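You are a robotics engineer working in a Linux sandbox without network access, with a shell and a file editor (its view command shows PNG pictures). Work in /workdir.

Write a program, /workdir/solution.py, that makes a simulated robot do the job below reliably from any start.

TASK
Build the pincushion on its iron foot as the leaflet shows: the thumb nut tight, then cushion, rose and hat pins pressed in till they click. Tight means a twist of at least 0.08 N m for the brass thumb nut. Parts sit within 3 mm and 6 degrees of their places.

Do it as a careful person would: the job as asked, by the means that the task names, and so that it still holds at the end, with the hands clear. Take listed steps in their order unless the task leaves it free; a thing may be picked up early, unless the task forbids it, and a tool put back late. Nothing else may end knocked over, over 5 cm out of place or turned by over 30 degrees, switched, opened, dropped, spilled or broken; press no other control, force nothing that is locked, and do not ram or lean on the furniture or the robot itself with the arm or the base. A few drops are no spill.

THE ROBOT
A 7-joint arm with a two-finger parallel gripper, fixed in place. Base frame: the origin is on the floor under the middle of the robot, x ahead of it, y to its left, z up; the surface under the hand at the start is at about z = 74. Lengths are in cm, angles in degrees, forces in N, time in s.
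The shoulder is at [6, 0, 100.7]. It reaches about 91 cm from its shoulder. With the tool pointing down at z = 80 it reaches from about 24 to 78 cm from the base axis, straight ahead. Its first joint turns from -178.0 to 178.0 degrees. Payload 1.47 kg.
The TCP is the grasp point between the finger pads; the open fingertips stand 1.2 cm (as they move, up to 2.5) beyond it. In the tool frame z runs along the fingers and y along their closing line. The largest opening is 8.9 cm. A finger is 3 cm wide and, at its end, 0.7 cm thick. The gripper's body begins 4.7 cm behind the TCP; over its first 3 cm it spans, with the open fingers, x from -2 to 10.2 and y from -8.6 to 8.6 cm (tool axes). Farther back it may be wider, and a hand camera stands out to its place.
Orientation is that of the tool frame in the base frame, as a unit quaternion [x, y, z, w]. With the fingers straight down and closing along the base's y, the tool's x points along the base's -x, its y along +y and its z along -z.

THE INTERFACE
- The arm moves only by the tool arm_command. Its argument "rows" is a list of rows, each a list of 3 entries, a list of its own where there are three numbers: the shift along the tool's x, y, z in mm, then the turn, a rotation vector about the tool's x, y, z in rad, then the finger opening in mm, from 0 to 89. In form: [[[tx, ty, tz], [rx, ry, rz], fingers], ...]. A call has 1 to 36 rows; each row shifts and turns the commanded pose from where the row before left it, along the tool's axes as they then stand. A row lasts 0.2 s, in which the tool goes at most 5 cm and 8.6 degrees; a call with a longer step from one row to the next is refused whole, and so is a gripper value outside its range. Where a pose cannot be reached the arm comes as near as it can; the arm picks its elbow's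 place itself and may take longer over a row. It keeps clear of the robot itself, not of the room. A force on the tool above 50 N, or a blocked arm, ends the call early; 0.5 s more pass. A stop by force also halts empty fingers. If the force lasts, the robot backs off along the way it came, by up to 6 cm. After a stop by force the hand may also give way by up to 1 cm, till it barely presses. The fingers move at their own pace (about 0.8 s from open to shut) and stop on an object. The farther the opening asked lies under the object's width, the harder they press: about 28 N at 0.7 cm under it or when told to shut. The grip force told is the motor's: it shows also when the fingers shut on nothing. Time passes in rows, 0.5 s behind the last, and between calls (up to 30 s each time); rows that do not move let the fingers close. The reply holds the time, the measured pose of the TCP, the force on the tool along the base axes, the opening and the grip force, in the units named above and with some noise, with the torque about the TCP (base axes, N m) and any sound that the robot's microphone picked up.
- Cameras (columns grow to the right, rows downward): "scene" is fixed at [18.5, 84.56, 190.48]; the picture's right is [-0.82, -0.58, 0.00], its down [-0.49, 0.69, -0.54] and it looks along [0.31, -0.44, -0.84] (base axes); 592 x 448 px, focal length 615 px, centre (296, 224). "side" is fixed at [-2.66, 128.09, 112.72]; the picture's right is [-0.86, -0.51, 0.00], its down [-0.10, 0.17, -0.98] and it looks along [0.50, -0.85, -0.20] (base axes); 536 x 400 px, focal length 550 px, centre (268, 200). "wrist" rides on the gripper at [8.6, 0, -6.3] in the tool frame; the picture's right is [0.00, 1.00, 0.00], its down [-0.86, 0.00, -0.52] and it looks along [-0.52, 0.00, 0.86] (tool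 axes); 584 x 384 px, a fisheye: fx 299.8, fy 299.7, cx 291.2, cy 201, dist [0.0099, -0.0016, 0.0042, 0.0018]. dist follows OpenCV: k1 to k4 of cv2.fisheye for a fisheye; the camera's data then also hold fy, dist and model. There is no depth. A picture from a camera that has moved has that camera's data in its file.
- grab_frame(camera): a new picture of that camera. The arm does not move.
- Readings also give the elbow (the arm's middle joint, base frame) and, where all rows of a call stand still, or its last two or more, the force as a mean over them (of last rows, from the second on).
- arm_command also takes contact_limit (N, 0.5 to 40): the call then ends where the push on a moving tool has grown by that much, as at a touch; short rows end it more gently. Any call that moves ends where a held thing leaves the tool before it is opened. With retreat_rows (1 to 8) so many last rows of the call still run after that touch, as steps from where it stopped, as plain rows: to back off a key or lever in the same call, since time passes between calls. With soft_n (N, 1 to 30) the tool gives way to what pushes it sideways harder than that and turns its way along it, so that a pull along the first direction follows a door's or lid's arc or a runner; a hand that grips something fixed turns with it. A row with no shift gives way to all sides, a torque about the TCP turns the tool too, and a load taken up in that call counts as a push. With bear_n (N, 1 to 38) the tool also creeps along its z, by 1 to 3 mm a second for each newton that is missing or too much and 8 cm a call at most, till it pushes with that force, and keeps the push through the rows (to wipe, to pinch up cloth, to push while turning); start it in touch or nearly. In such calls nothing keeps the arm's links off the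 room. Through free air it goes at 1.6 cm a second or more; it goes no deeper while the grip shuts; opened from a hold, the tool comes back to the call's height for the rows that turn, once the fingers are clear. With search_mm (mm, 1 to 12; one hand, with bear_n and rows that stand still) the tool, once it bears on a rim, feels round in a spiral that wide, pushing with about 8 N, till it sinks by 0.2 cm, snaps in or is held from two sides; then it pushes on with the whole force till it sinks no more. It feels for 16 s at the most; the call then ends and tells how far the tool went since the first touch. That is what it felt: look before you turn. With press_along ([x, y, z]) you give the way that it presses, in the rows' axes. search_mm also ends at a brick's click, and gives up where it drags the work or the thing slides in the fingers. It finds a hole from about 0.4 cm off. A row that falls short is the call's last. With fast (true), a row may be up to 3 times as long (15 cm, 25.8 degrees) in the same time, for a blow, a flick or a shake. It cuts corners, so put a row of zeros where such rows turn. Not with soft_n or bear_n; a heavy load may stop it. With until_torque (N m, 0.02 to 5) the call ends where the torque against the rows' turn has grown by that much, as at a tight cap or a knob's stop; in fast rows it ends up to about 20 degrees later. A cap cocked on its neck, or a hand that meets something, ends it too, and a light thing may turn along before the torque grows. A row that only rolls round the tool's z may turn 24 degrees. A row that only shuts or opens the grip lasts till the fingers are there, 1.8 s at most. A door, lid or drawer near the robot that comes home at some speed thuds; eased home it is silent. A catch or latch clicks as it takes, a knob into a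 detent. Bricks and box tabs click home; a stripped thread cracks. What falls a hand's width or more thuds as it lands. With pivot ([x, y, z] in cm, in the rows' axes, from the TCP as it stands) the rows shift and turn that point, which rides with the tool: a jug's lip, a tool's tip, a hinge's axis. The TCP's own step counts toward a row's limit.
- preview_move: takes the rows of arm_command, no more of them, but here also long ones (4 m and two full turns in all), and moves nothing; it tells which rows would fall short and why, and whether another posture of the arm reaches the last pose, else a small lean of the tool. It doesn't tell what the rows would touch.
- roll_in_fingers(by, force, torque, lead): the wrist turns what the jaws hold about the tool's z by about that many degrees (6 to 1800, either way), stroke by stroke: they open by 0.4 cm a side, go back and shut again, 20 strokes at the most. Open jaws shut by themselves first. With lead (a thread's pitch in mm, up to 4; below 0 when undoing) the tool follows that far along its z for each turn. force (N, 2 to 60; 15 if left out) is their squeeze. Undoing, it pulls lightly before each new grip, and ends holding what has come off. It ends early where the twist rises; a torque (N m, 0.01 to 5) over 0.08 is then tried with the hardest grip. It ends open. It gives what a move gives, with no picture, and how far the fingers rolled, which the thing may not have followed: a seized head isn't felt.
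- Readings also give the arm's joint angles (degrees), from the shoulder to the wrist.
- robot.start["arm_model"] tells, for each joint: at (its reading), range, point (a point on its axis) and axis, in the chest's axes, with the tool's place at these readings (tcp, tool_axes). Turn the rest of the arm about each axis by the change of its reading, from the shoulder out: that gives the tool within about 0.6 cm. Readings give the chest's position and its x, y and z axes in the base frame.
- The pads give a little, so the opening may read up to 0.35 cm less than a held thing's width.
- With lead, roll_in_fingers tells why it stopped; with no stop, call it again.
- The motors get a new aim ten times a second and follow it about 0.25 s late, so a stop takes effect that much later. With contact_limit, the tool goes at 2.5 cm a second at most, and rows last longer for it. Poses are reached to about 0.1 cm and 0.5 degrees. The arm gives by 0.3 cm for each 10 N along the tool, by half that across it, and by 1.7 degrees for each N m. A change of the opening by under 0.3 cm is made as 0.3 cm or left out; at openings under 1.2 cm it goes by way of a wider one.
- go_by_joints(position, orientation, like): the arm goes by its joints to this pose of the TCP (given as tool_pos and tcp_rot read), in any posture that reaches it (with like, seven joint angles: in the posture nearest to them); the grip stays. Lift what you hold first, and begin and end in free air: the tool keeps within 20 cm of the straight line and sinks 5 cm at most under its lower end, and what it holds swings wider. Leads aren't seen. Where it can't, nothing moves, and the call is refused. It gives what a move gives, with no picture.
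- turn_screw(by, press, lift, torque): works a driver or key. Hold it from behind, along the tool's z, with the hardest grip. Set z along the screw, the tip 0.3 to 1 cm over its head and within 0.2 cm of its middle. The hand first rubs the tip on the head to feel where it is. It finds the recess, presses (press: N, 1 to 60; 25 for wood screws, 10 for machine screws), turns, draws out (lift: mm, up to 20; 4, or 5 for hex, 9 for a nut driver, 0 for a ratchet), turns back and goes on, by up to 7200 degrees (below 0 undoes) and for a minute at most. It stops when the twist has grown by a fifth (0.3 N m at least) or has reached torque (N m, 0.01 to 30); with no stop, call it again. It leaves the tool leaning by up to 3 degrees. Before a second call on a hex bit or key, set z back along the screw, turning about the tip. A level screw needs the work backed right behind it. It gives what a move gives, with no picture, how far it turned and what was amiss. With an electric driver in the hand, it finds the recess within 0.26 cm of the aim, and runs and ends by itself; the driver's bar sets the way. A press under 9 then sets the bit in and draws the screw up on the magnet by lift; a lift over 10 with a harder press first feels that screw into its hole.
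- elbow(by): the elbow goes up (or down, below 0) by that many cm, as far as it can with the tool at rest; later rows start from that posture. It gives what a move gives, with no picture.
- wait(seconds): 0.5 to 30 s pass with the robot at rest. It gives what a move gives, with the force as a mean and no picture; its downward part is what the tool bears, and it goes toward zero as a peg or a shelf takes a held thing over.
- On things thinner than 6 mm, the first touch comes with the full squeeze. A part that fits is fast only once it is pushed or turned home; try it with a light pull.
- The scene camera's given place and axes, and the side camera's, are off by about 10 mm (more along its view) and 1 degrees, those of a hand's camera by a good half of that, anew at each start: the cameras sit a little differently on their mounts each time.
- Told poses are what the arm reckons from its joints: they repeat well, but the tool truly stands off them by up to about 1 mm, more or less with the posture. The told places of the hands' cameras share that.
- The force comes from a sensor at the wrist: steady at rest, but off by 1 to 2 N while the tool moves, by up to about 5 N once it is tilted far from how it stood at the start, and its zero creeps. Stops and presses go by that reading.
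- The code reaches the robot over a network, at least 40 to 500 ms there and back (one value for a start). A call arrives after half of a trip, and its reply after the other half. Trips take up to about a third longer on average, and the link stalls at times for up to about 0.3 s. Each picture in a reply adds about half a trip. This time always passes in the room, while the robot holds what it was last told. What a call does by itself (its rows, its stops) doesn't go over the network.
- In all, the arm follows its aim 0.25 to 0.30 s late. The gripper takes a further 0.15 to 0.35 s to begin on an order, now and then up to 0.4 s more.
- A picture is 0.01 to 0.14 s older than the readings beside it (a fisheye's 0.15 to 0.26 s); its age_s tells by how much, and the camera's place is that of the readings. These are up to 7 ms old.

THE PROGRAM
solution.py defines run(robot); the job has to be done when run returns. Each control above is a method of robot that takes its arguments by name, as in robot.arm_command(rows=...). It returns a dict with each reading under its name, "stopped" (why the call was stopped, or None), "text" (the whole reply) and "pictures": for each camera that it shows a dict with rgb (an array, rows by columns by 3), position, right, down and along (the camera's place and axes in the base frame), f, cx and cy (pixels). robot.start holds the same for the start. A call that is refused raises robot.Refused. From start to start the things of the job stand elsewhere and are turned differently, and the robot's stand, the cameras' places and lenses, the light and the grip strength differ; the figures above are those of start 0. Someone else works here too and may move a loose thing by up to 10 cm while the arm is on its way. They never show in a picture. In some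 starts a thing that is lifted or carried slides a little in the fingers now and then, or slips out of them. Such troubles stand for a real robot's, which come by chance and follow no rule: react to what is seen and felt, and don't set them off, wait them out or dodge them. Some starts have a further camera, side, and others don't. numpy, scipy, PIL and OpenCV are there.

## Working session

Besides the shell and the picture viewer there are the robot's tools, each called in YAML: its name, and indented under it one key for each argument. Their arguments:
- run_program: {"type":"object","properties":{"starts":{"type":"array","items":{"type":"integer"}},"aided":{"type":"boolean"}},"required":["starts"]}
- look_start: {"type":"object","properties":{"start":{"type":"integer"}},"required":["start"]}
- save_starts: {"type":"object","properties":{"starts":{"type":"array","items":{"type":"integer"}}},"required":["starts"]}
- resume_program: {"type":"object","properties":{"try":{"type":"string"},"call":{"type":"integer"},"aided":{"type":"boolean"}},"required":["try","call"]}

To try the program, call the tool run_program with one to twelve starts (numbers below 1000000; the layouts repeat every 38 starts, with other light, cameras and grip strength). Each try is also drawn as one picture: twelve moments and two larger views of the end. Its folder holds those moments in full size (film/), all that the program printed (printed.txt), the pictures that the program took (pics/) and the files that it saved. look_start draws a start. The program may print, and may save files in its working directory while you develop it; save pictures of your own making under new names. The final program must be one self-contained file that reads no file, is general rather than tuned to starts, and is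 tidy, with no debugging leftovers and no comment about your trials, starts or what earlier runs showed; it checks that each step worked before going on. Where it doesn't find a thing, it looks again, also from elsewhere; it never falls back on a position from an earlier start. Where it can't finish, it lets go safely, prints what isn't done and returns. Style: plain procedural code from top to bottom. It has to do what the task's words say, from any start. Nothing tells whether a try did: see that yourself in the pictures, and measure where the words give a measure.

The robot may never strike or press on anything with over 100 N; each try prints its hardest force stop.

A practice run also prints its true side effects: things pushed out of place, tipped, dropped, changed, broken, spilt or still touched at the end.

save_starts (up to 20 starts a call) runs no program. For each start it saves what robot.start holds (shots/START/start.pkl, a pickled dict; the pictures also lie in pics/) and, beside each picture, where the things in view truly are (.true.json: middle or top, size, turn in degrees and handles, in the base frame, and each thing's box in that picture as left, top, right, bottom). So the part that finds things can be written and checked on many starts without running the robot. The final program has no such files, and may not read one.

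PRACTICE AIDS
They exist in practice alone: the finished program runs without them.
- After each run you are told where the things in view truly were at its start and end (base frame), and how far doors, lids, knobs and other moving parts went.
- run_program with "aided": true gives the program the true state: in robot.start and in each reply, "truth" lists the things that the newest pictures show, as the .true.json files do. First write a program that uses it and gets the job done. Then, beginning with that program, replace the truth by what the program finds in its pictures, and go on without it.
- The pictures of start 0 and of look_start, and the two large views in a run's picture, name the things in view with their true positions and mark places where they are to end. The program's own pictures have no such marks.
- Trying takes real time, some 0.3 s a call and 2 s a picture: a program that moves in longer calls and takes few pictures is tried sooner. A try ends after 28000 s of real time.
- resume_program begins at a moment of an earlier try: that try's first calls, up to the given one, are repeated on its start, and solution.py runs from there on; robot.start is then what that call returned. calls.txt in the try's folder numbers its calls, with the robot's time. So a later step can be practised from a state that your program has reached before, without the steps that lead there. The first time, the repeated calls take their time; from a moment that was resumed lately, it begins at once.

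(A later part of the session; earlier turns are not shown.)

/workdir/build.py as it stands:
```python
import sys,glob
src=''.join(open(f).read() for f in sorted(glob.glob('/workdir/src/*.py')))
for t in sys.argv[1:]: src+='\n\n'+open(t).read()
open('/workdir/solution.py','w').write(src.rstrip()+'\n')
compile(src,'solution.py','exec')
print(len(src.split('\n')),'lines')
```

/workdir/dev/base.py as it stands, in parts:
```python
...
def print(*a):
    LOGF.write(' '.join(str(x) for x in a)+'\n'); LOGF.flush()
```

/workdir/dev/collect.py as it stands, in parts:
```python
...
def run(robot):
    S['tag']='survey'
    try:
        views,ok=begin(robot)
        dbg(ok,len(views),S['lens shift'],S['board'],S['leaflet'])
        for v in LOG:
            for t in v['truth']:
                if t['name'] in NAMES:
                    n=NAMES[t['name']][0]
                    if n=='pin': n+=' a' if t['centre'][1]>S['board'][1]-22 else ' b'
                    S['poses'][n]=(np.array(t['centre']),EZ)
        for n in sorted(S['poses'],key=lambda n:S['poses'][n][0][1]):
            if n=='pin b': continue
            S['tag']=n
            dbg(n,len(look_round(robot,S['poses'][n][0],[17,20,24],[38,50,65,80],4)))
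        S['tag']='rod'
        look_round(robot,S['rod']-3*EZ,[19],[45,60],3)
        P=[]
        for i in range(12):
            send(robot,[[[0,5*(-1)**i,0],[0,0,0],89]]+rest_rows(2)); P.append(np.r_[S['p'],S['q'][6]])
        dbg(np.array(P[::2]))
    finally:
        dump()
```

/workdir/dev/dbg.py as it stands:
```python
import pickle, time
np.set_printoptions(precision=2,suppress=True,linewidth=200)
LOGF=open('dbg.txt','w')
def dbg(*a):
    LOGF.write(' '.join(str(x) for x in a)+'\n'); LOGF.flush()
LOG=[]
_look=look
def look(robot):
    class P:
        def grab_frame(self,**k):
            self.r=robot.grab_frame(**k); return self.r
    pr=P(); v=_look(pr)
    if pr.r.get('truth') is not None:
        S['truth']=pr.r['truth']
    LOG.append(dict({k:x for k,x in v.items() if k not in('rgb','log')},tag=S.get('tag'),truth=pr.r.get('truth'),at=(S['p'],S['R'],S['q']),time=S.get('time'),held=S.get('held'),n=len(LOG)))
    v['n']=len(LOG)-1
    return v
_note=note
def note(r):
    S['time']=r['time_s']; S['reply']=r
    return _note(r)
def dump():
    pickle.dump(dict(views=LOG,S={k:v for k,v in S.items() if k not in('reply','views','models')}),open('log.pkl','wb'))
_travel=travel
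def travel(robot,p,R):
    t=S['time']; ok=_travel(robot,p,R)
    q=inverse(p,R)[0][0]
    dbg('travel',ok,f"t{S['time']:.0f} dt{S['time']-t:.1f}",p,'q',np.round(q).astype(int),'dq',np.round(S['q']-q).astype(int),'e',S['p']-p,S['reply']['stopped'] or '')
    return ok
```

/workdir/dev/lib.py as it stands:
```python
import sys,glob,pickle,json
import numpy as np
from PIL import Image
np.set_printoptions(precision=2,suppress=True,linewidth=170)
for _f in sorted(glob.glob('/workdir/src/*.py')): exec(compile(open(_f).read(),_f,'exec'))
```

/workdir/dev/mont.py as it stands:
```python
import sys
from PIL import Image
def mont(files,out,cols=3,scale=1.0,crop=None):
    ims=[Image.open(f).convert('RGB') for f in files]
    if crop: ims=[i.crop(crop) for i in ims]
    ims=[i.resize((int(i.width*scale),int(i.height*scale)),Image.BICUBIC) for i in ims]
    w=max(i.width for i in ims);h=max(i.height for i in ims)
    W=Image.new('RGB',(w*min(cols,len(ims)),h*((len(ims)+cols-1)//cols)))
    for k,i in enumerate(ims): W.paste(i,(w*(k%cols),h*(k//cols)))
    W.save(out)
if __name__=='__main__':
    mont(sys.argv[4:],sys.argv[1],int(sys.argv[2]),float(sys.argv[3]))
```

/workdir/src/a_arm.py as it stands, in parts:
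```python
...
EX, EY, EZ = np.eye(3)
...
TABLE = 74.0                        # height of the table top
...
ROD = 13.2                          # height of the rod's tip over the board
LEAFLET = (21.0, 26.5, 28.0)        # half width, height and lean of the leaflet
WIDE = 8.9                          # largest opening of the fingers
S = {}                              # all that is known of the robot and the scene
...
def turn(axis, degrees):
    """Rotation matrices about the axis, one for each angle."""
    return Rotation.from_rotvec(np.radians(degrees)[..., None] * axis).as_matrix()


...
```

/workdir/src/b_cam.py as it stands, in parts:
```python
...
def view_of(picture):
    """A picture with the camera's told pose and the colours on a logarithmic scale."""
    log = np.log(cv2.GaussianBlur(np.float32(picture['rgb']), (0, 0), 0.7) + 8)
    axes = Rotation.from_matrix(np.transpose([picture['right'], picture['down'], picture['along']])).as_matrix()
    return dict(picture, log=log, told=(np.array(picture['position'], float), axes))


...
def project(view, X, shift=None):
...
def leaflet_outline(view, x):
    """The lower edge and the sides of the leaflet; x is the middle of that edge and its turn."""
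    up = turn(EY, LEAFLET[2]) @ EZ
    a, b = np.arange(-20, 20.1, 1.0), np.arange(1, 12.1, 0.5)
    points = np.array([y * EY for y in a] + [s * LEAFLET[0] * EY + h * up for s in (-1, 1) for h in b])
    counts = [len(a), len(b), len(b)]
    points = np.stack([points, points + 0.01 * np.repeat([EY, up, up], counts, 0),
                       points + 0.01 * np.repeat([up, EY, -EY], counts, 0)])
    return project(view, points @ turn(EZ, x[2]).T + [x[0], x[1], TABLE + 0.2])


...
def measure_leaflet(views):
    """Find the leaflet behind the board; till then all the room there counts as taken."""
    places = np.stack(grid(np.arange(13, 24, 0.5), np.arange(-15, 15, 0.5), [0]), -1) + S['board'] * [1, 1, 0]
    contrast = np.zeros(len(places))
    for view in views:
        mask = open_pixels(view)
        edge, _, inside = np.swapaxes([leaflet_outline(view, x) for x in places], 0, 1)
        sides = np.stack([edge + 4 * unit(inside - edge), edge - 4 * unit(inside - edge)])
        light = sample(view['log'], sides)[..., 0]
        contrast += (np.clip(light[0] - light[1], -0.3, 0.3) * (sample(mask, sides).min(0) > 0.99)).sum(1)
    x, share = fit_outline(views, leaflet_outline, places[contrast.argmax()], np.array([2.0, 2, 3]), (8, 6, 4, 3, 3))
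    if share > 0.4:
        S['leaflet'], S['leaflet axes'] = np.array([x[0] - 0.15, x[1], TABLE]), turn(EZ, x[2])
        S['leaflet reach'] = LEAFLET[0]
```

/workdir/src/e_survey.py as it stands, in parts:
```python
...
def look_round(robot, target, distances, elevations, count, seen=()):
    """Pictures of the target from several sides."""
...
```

run_program:
  starts: [43,63]
  aided: true

```text
start 43: the program ran to its end; ended at 264 s after 101 calls; force stops 0; side effects: none; picture: runs/012_start43/film.png
truly, at the start (base frame, cm): lace bobbin middle [63.2, 40.0, 76.2], turned -1.0 degrees; pearl collar middle [70.9, 26.6, 75.7], turned -14.0 degrees; green ribbon bobbin middle [62.2, 25.1, 76.6], turned 13.0 degrees; tart tin middle [64.0, -4.9, 75.7], turned 175.0 degrees; brass thumb nut middle [71.6, -4.8, 76.1], turned -127.0 degrees; velvet cushion middle [70.6, -19.1, 77.0], turned -115.0 degrees; ivory paper rose middle [45.8, 16.2, 74.9], turned 21.0 degrees; pearl hat pin middle [54.0, -11.5, 78.4], turned -90.0 degrees; pearl hat pin middle [54.0, -16.3, 78.4], turned -90.0 degrees
truly, at the end (base frame, cm): lace bobbin middle [63.2, 40.0, 76.2], turned -1.0 degrees; pearl collar middle [70.9, 26.6, 75.7], turned -14.0 degrees; green ribbon bobbin middle [62.2, 25.1, 76.6], turned 13.0 degrees; tart tin middle [64.0, -4.9, 75.7], turned 175.0 degrees; brass thumb nut middle [71.6, -4.8, 76.1], turned -127.0 degrees; velvet cushion middle [70.6, -19.1, 77.0], turned -115.0 degrees; ivory paper rose middle [45.8, 16.2, 74.9], turned 21.0 degrees; pearl hat pin middle [54.0, -11.5, 78.4], turned -90.0 degrees; pearl hat pin middle [54.0, -16.3, 78.4], turned -90.0 degrees; iron foot middle [59.5, 8.0, 81.7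], turned -90.0 degrees; lilac project board middle [59.5, 8.0, 75.3], turned -90.0 degrees; pincushion leaflet middle [86.2, 6.1, 87.3], turned -89.0 degrees

start 63: the program ran to its end; ended at 264 s after 97 calls; force stops 0; side effects: none; picture: runs/012_start63/film.png
truly, at the start (base frame, cm): lace bobbin middle [67.2, 44.2, 77.3], turned -50.0 degrees; pearl collar middle [69.0, 51.9, 75.7], turned -105.0 degrees; green ribbon bobbin middle [68.0, 27.6, 76.6], turned 176.0 degrees; tart tin middle [64.7, 16.2, 75.7], turned -11.0 degrees; brass thumb nut middle [69.9, 9.1, 76.1], turned 21.0 degrees; velvet cushion middle [62.4, 7.7, 77.0], turned 162.0 degrees; ivory paper rose middle [44.1, 22.7, 75.1], turned 85.0 degrees; pearl hat pin middle [54.0, 8.5, 78.4], turned -90.0 degrees; pearl hat pin middle [54.0, 3.7, 78.4], turned -90.0 degrees; iron foot middle [59.5, 28.0, 81.7], turned -90.0 degrees; lilac project board middle [59.5, 28.0, 75.3], turned -90.0 degrees
truly, at the end (base frame, cm): lace bobbin middle [67.2, 44.2, 77.3], turned -50.0 degrees; pearl collar middle [69.0, 51.9, 75.7], turned -105.0 degrees; green ribbon bobbin middle [68.0, 27.6, 76.6], turned 176.0 degrees; tart tin middle [64.7, 16.2, 75.7], turned -11.0 degrees; brass thumb nut middle [69.9, 9.1, 76.1], turned 21.0 degrees; velvet cushion middle [62.4, 7.7, 77.0], turned 162.0 degrees; ivory paper rose middle [44.1, 22.7, 75.1], turned 85.0 degrees; pearl hat pin middle [54.0, 8.5, 78.4], turned -90.0 degrees; pearl hat pin middle [54.0, 3.7, 78.4], turned -90.0 degrees; iron foot middle [59.5, 28.0, 81.7], turned -90.0 degrees; lilac project board middle [59.5, 28.0, 75.3], turned -90.0 degrees; pincushion leaflet middle [86.0, 28.0, 87.3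], turned -90.0 degrees
```

```bash
cd /workdir; cat runs/012_start63/dbg.txt | cut -c1-150; grep -v travel runs/012_start43/dbg.txt; python3 dev/mont.py /tmp/a.png 5 0.66 $(ls runs/012_start43/pics/*wrist.png | tail -n +2| head -35)
```

```text
travel True t9 dt3.2 [56.31 18.17 96.4 ] q [ 18  11   0 105   4  62 122] dq [ 4  0 -4  0  1  0 -1] e [-0.02  0.02 -0.02] 
travel True t17 dt7.5 [61.51 30.69 98.23] q [ 28  24   0  86   4  60 -19] dq [-12   1  16   0  -8   0   5] e [0.06 0.01 0.01] 
travel True t23 dt6.4 [49.17 30.19 96.4 ] q [  36    9    0  107   -3   61 -127] dq [-31   1  33   0  -7   0   5] e [0.02 0.01 0.03] 
travel True t27 dt4.1 [49.24 43.07 96.4 ] q [  46   25    0   85   -2   67 -149] dq [-28   5  37  -1 -19   3  11] e [-0.03  0.08 -0.05] 
travel True t35 dt7.6 [61.51 48.69 98.23] q [41 61  0 23  1 84 -4] dq [-2 -1  9  1 -8  0  2] e [-0.06 -0.12 -0.02] 
travel True t41 dt6.4 [61.43 36.24 96.4 ] q [ 32  40   0  60   4  78 106] dq [ 5  1 -9 -1  6  1 -3] e [ 0.1   0.04 -0.  ] 
travel True t46 dt5.0 [53.92  1.13 96.4 ] q [  0   1   0 117   4  60 118] dq [ 24   0 -24   0   0   0   0] e [-0.05  0.06 -0.07] 
travel True t52 dt6.1 [68.33  7.31 96.4 ] q [ 6 36  0 66  1 82 21] dq [ 5  1 -9 -1  5  1 -2] e [-0.01 -0.09  0.02] 
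travel True t58 dt5.6 [58.62 19.63 96.4 ] q [ 22  19   0  93  -4  70 -67] dq [-9  0 11  0 -3  0  2] e [-0.03  0.01  0.13] 
True 9 [-0.35 -0.04  0.1  -0.01 -0.   -0.  ] [59.46 28.18 75.09] [76.28 28.2  74.  ]
travel True t64 dt6.4 [63.    8.96 85.13] q [ 12  32  -1  92  -7  62 -45] dq [0 0 0 0 0 0 0] e [-0.    0.01 -0.09] 
travel True t70 dt5.4 [63.66  7.1  85.13] q [ 5 34  1 89  5 65 33] dq [ 10   1 -13   0   7   1  -4] e [ 0.01 -0.02 -0.04] 
travel True t74 dt4.6 [62.51  6.31 85.13] q [  2  26   1 103  11  51  87] dq [ 19   2 -22  -1  12   2  -8] e [ 0.01  0.01 -0.01] 
travel True t80 dt5.5 [63.11  7.99 85.21] q [  9  31   0  92  -2  62 160] dq [ 28   5 -35   0  22   2 -14] e [-0.04 -0.04  0.04] 
cushion 4
travel True t84 dt3.9 [54.71  8.79 86.61] q [ 11  16   0 114  -2  57 162] dq [ 36   4 -39   0  14   1 -10] e [ 0.02  0.07 -0.02] 
travel True t90 dt6.2 [55.62  5.91 86.06] q [ -2  21   2 108  19  64  49] dq [ 20   1 -23  -1   8   3  -6] e [ 0.1  -0.06  0.04] 
travel True t95 dt5.0 [55.39  8.61 86.53] q [  9  19   0 108   2  62   8] dq [ 13   1 -14   0   5   0  -4] e [-0.04  0.02  0.  ] 
travel True t100 dt5.2 [53.89  9.89 86.53] q [ 16  12  -1 119 -11  51 -68] dq [ 2  0 -3  0  1  0 -1] e [-0.    0.03 -0.02] 
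pin a 4
travel True t104 dt3.9 [67.67 11.18 83.76] q [  18   32   -4   99  -25   41 -102] dq [0 0 0 0 0 0 0] e [-0.03 -0.05 -0.02] 
travel True t110 dt5.8 [69.43  8.5  84.31] q [  6  37   1  86   5  53 -57] dq [ 5  1 -6 -1  5  1 -3] e [ 0.04 -0.02  0.  ] 
travel True t117 dt6.9 [70.69  7.95 84.23] q [ 4 47  1 69  8 69 61] dq [ 15   2 -24   0  19   3  -9] e [-0.04 -0.03 -0.03] 
travel True t123 dt6.0 [68.75  8.31 84.23] q [  6  33   1  95   5  44 154] dq [ 35   9 -44  -2  35   9 -21] e [ 0.02 -0.   -0.02] 
nut 4
travel True t127 dt4.3 [65.17 16.8  83.91] q [ 18  39  -1  82  -4  63 139] dq [ 27   7 -39  -1  30   3 -17] e [-0.    0.03 -0.02] 
travel True t134 dt6.8 [66.02 16.66 83.83] q [15 45  0 71  0 73  0] dq [  8   1 -13   0   9   1  -4] e [-0.04 -0.01 -0.02] 
travel True t140 dt6.1 [64.59 19.25 83.36] q [ 26  44  -2  76 -19  70 -57] dq [ 2  0 -3  0  2  0 -1] e [0.07 0.04 0.05] 
travel True t146 dt6.0 [63.44 16.8  83.83] q [  19   29   -1  102   -9   44 -126] dq [-7  0  8  0 -5  1  3] e [-0.02 -0.04 -0.06] 
tin 4
travel True t151 dt5.1 [44.86 22.59 83.31] q [  29   11    0  126    4   48 -154] dq [-18   0  18   0  -4   0   3] e [-0.06  0.02  0.01] 
travel True t157 dt6.2 [43.21 25.62 82.76] q [ 44  15  -2 122 -22  55 -48] dq [-11   0  12   0  -4   1   3] e [0.12 0.05 0.05] 
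travel True t163 dt5.9 [45.25 23.49 83.23] q [ 31  15   0 121   0  54   1] dq [0 0 0 0 0 0 0] e [-0.08 -0.02 -0.07] 
travel True t168 dt5.2 [44.89 21.55 83.23] q [ 25   8   1 132  13  42  76] dq [ 7  0 -7  0  2  0 -1] e [-0.02 -0.01 -0.01] 
rose 4
travel True t173 dt4.5 [68.11 24.55 84.26] q [13 42  4 80 22 54 93] dq [  7   0 -10  -1   8   2  -5] e [ 0.05 -0.04  0.03] 
travel True t177 dt4.0 [67.54 28.21 84.81] q [27 47 -1 69 -6 63 74] dq [  6   1 -10   0   8   0  -4] e [0.   0.1  0.02] 
travel True t183 dt6.5 [68.16 28.1  87.53] q [ 23  44   1  70   4  61 -38] dq [-6  0 10  0 -8  0  4] e [-0.01 -0.07 -0.03] 
travel True t188 dt5.1 [66.94 28.51 84.73] q [  29   45   -1   72   -9   60 -103] dq [-12   2  19  -1 -15   3   7] e [-0.01 -0.02 -0.06] 
green 4
travel True t193 dt4.8 [65.88 43.74 85.43] q [  37   60   -1   46   -3   65 -157] dq [-12   3  29  -1 -27   3   9] e [ 0.05 -0.01  0.09] 
travel True t201 dt8.1 [64.67 42.86 85.03] q [37 44 -1 80 -3 35  9] dq [-1  0  2  0 -2  0  1] e [-0.03  0.06  0.04] 
travel True t207 dt6.1 [67.31 41.15 84.96] q [ 27  56   3  56  18  59 111] dq [  6   1 -11  -1  10   2  -4] e [ 0.03 -0.04 -0.03] 
travel True t212 dt4.2 [66.6  42.94 85.43] q [ 34  61   1  44   4  67 153] dq [  8   1 -20   0  19   1  -6] e [ 0.   -0.   -0.03] 
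lace 4
travel True t220 dt8.7 [67.48 49.48 83.43] q [ 36  65   2  46   8  51 -28] dq [ -4   1   9  -1 -10   0   4] e [-0.02  0.04  0.08] 
travel True t227 dt6.8 [63.8  50.39 85.2 ] q [  45   56   -2   58  -11   48 -145] dq [-12   2  24  -1 -24   4   9] e [ 0.02 -0.06 -0.04] 
collar 2
travel True t232 dt4.4 [58.5  28.33 95.26] q [  28   26    0   84    1   70 -137] dq [-19   2  25   0 -12   1   7] e [0.03 0.01 0.02] 
travel True t239 dt7.1 [60.24 28.76 95.26] q [28 28  0 81  0 69 -2] dq [-1  0  1  0 -1  0  0] e [ 0.04 -0.03 -0.02] 
travel True t244 dt5.8 [60.48 24.82 94.68] q [18 25  2 88 15 66 89] dq [ 10   1 -13  -1   6   2  -3] e [0.   0.07 0.01] 
[[59.98 24.79 94.66 85.4 ]
 [59.97 24.77 94.64 85.4 ]
 [59.98 24.74 94.65 85.4 ]
 [59.98 24.76 94.68 85.4 ]
 [59.98 24.75 94.66 85.4 ]
 [60.01 24.77 94.71 85.5 ]]
True 9 [-0.01 -0.17  0.63 -0.01  0.01  0.01] [59.5   7.88 75.08] [72.  7. 74.]
cushion 4
pin a 4
tin 4
nut 4
rose 4
green 4
collar 4
lace 4
[[ 56.05   6.64  94.64 150.1 ]
 [ 56.08   6.62  94.64 150.1 ]
 [ 56.05   6.62  94.64 150.1 ]
 [ 56.01   6.66  94.63 150.1 ]
 [ 56.07   6.63  94.61 150.1 ]
 [ 56.04   6.65  94.59 150.1 ]]
```

View /tmp/a.png

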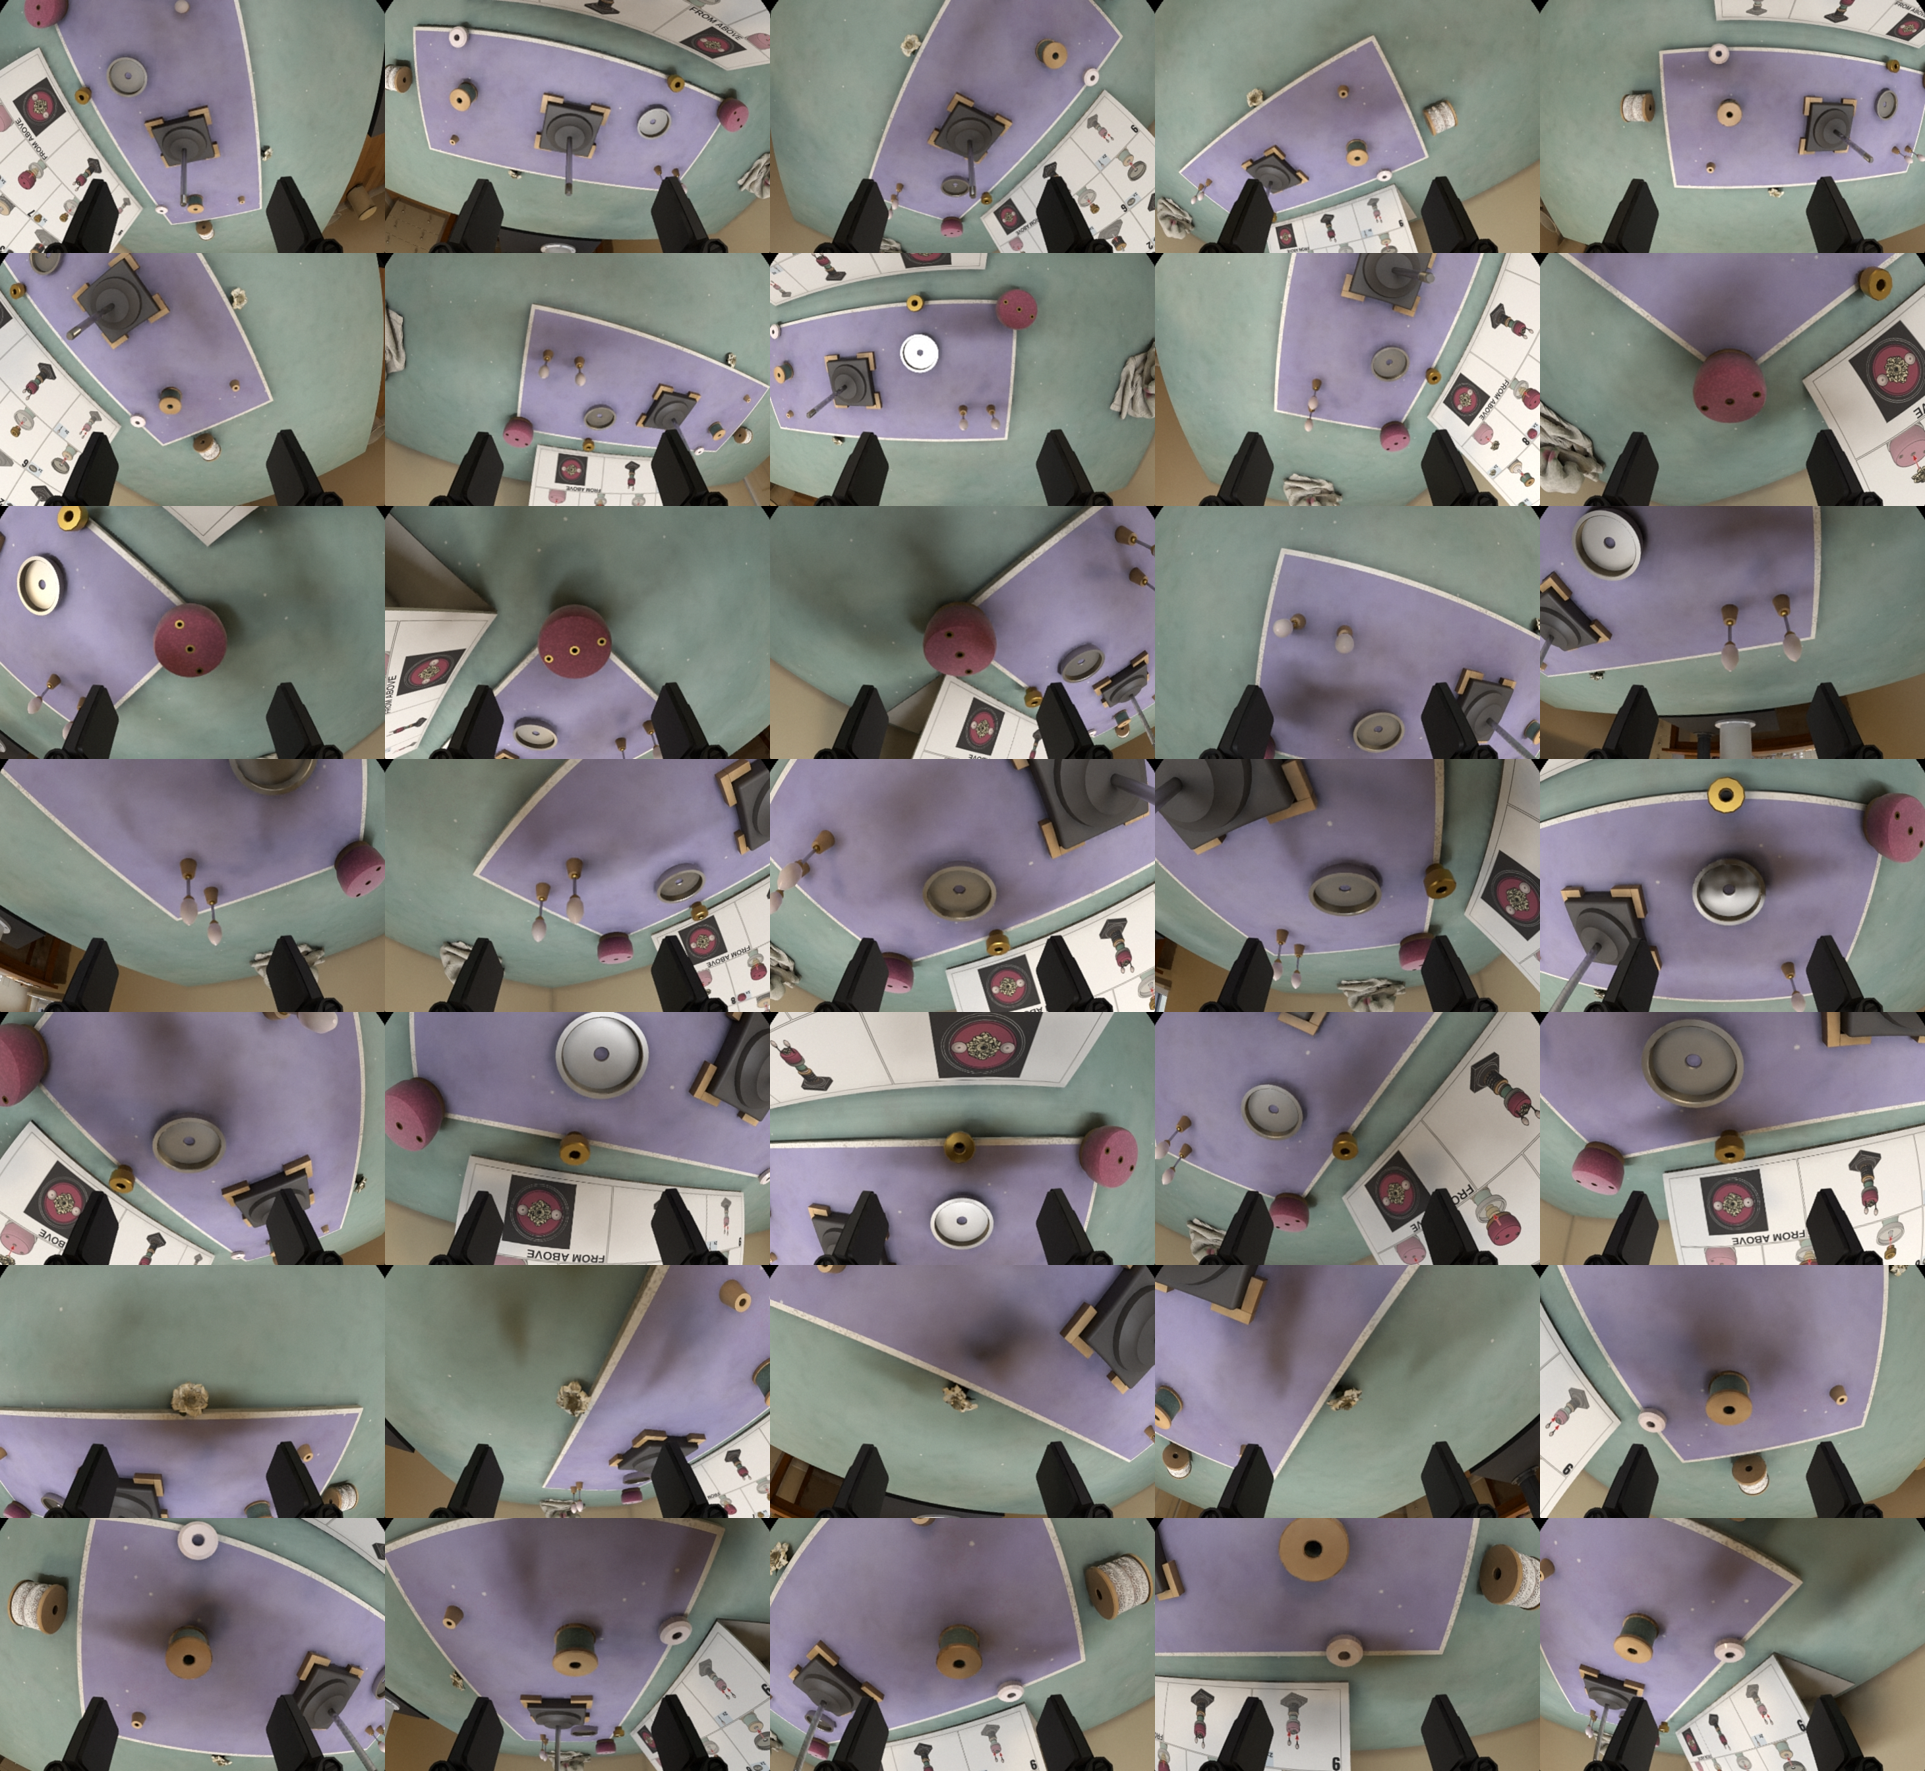

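```bash
cd /workdir; cat >> dev/lib.py <<'E'
NAMES={'lace bobbin':'lace','pearl collar':'collar','green ribbon bobbin':'green','tart tin':'tin','brass thumb nut':'nut','velvet cushion':'cushion','ivory paper rose':'rose','pearl hat pin':'pin'}
def load(d,keep_poses=False):
    L=pickle.load(open(d+'/log.pkl','rb')); S.clear(); S.update(L['S'])
    files=sorted(glob.glob(d+'/pics/*_wrist.png'),key=lambda f:int(f.split('/')[-1].split('_')[0]))[1:]
    files=files[len(files)-len(L['views']):]
    V=[]
    for v,f in zip(L['views'],files):
        v=dict(v,rgb=np.array(Image.open(f).convert('RGB')),file=f)
        V.append(view_of(v))
    if not keep_poses: S['poses']={}
    return V
def truths(V):
    T={}
    for v in V:
        for t in v['truth'] or []:
            n=NAMES.get(t['name'],t['name'])
            if n=='pin': n+=' a' if t['centre'][1]>S['board'][1]-22 else ' b'
            T[n]=t
    return T
E
cat > /tmp/t.py <<'E'
exec(open('/workdir/dev/lib.py').read())
_f=fit_outline
def fit_outline(*a):
    r=_f(*a); print('start',a[2],r); return r
for d in ('runs/012_start43','runs/012_start63'):
    V=load(d)[:9]
    import time; t=time.time()
    measure_leaflet(V); print(time.time()-t)
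E
python3 /tmp/t.py
```

```text
start [76.5   5.88  0.  ] (array([76.79,  5.85,  0.34]), np.float64(0.3561795280734259))
2.152681350708008
start [76.46 28.18  0.  ] (array([76.43, 28.2 ,  0.16]), np.float64(0.4756404416050139))
2.1405436992645264
```

```bash
cd /workdir; cat > /tmp/t.py <<'E'
exec(open('/workdir/dev/lib.py').read())
def lo(view, x):
    up = turn(EY, x[3]) @ EZ
    a, b = np.arange(-20, 20.1, 1.0), np.arange(1, 12.1, 0.5)
    points = np.array([y * EY for y in a] + [s * x[5] * EY + h * up for s in (-1, 1) for h in b])
    counts = [len(a), len(b), len(b)]
    points = np.stack([points, points + 0.01 * np.repeat([EY, up, up], counts, 0),
                       points + 0.01 * np.repeat([up, EY, -EY], counts, 0)])
    return project(view, points @ turn(EZ, x[2]).T + [x[0], x[1], TABLE + x[4]])
for d,x in (('runs/012_start43',[76.79,5.85,.3]),('runs/012_start63',[76.43,28.2,0])):
    V=load(d)[:9]
    print(fit_outline(V,lo,np.r_[x,28,.2,21],np.array([2,2,3,5,.5,.5]),(8,6,4,3,3,3)))
E
python3 /tmp/t.py
```

```text
(array([76.58,  5.86,  0.86, 30.08,  0.53, 21.07]), np.float64(0.9399294787271104))
(array([76.3 , 28.21,  0.12, 30.12,  0.56, 21.03]), np.float64(0.9389579948511717))
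```

```bash
cd /workdir; sed -i 's/LEAFLET = (21.0, 26.5, 28.0) /LEAFLET = (21.05, 26.5, 30.0)/' src/a_arm.py; sed -i 's/TABLE + 0.2\])/TABLE + 0.55])/; s/np.array(\[x\[0\] - 0.15, x\[1\], TABLE\])/np.array([x[0] - 0.3, x[1], TABLE])/; s/    if share > 0.4:/    if share > 0.5:/' src/b_cam.py; python3 - <<'E'
import re
s=open('/workdir/dev/collect.py').read()
s=s[:s.index("        P=[]")]+"    finally:\n        dump()\n"
s=s.replace("dbg(n,len(look_round(robot,S['poses'][n][0],[17,20,24],[38,50,65,80],4)))","dbg(n,len(look_round(robot,S['poses'][n][0],[18,21,25,29],[42,55,70,85],4)))")
open('/workdir/dev/collect.py','w').write(s)
E
python3 build.py dev/dbg.py dev/collect.py
```

```text
520 lines
```

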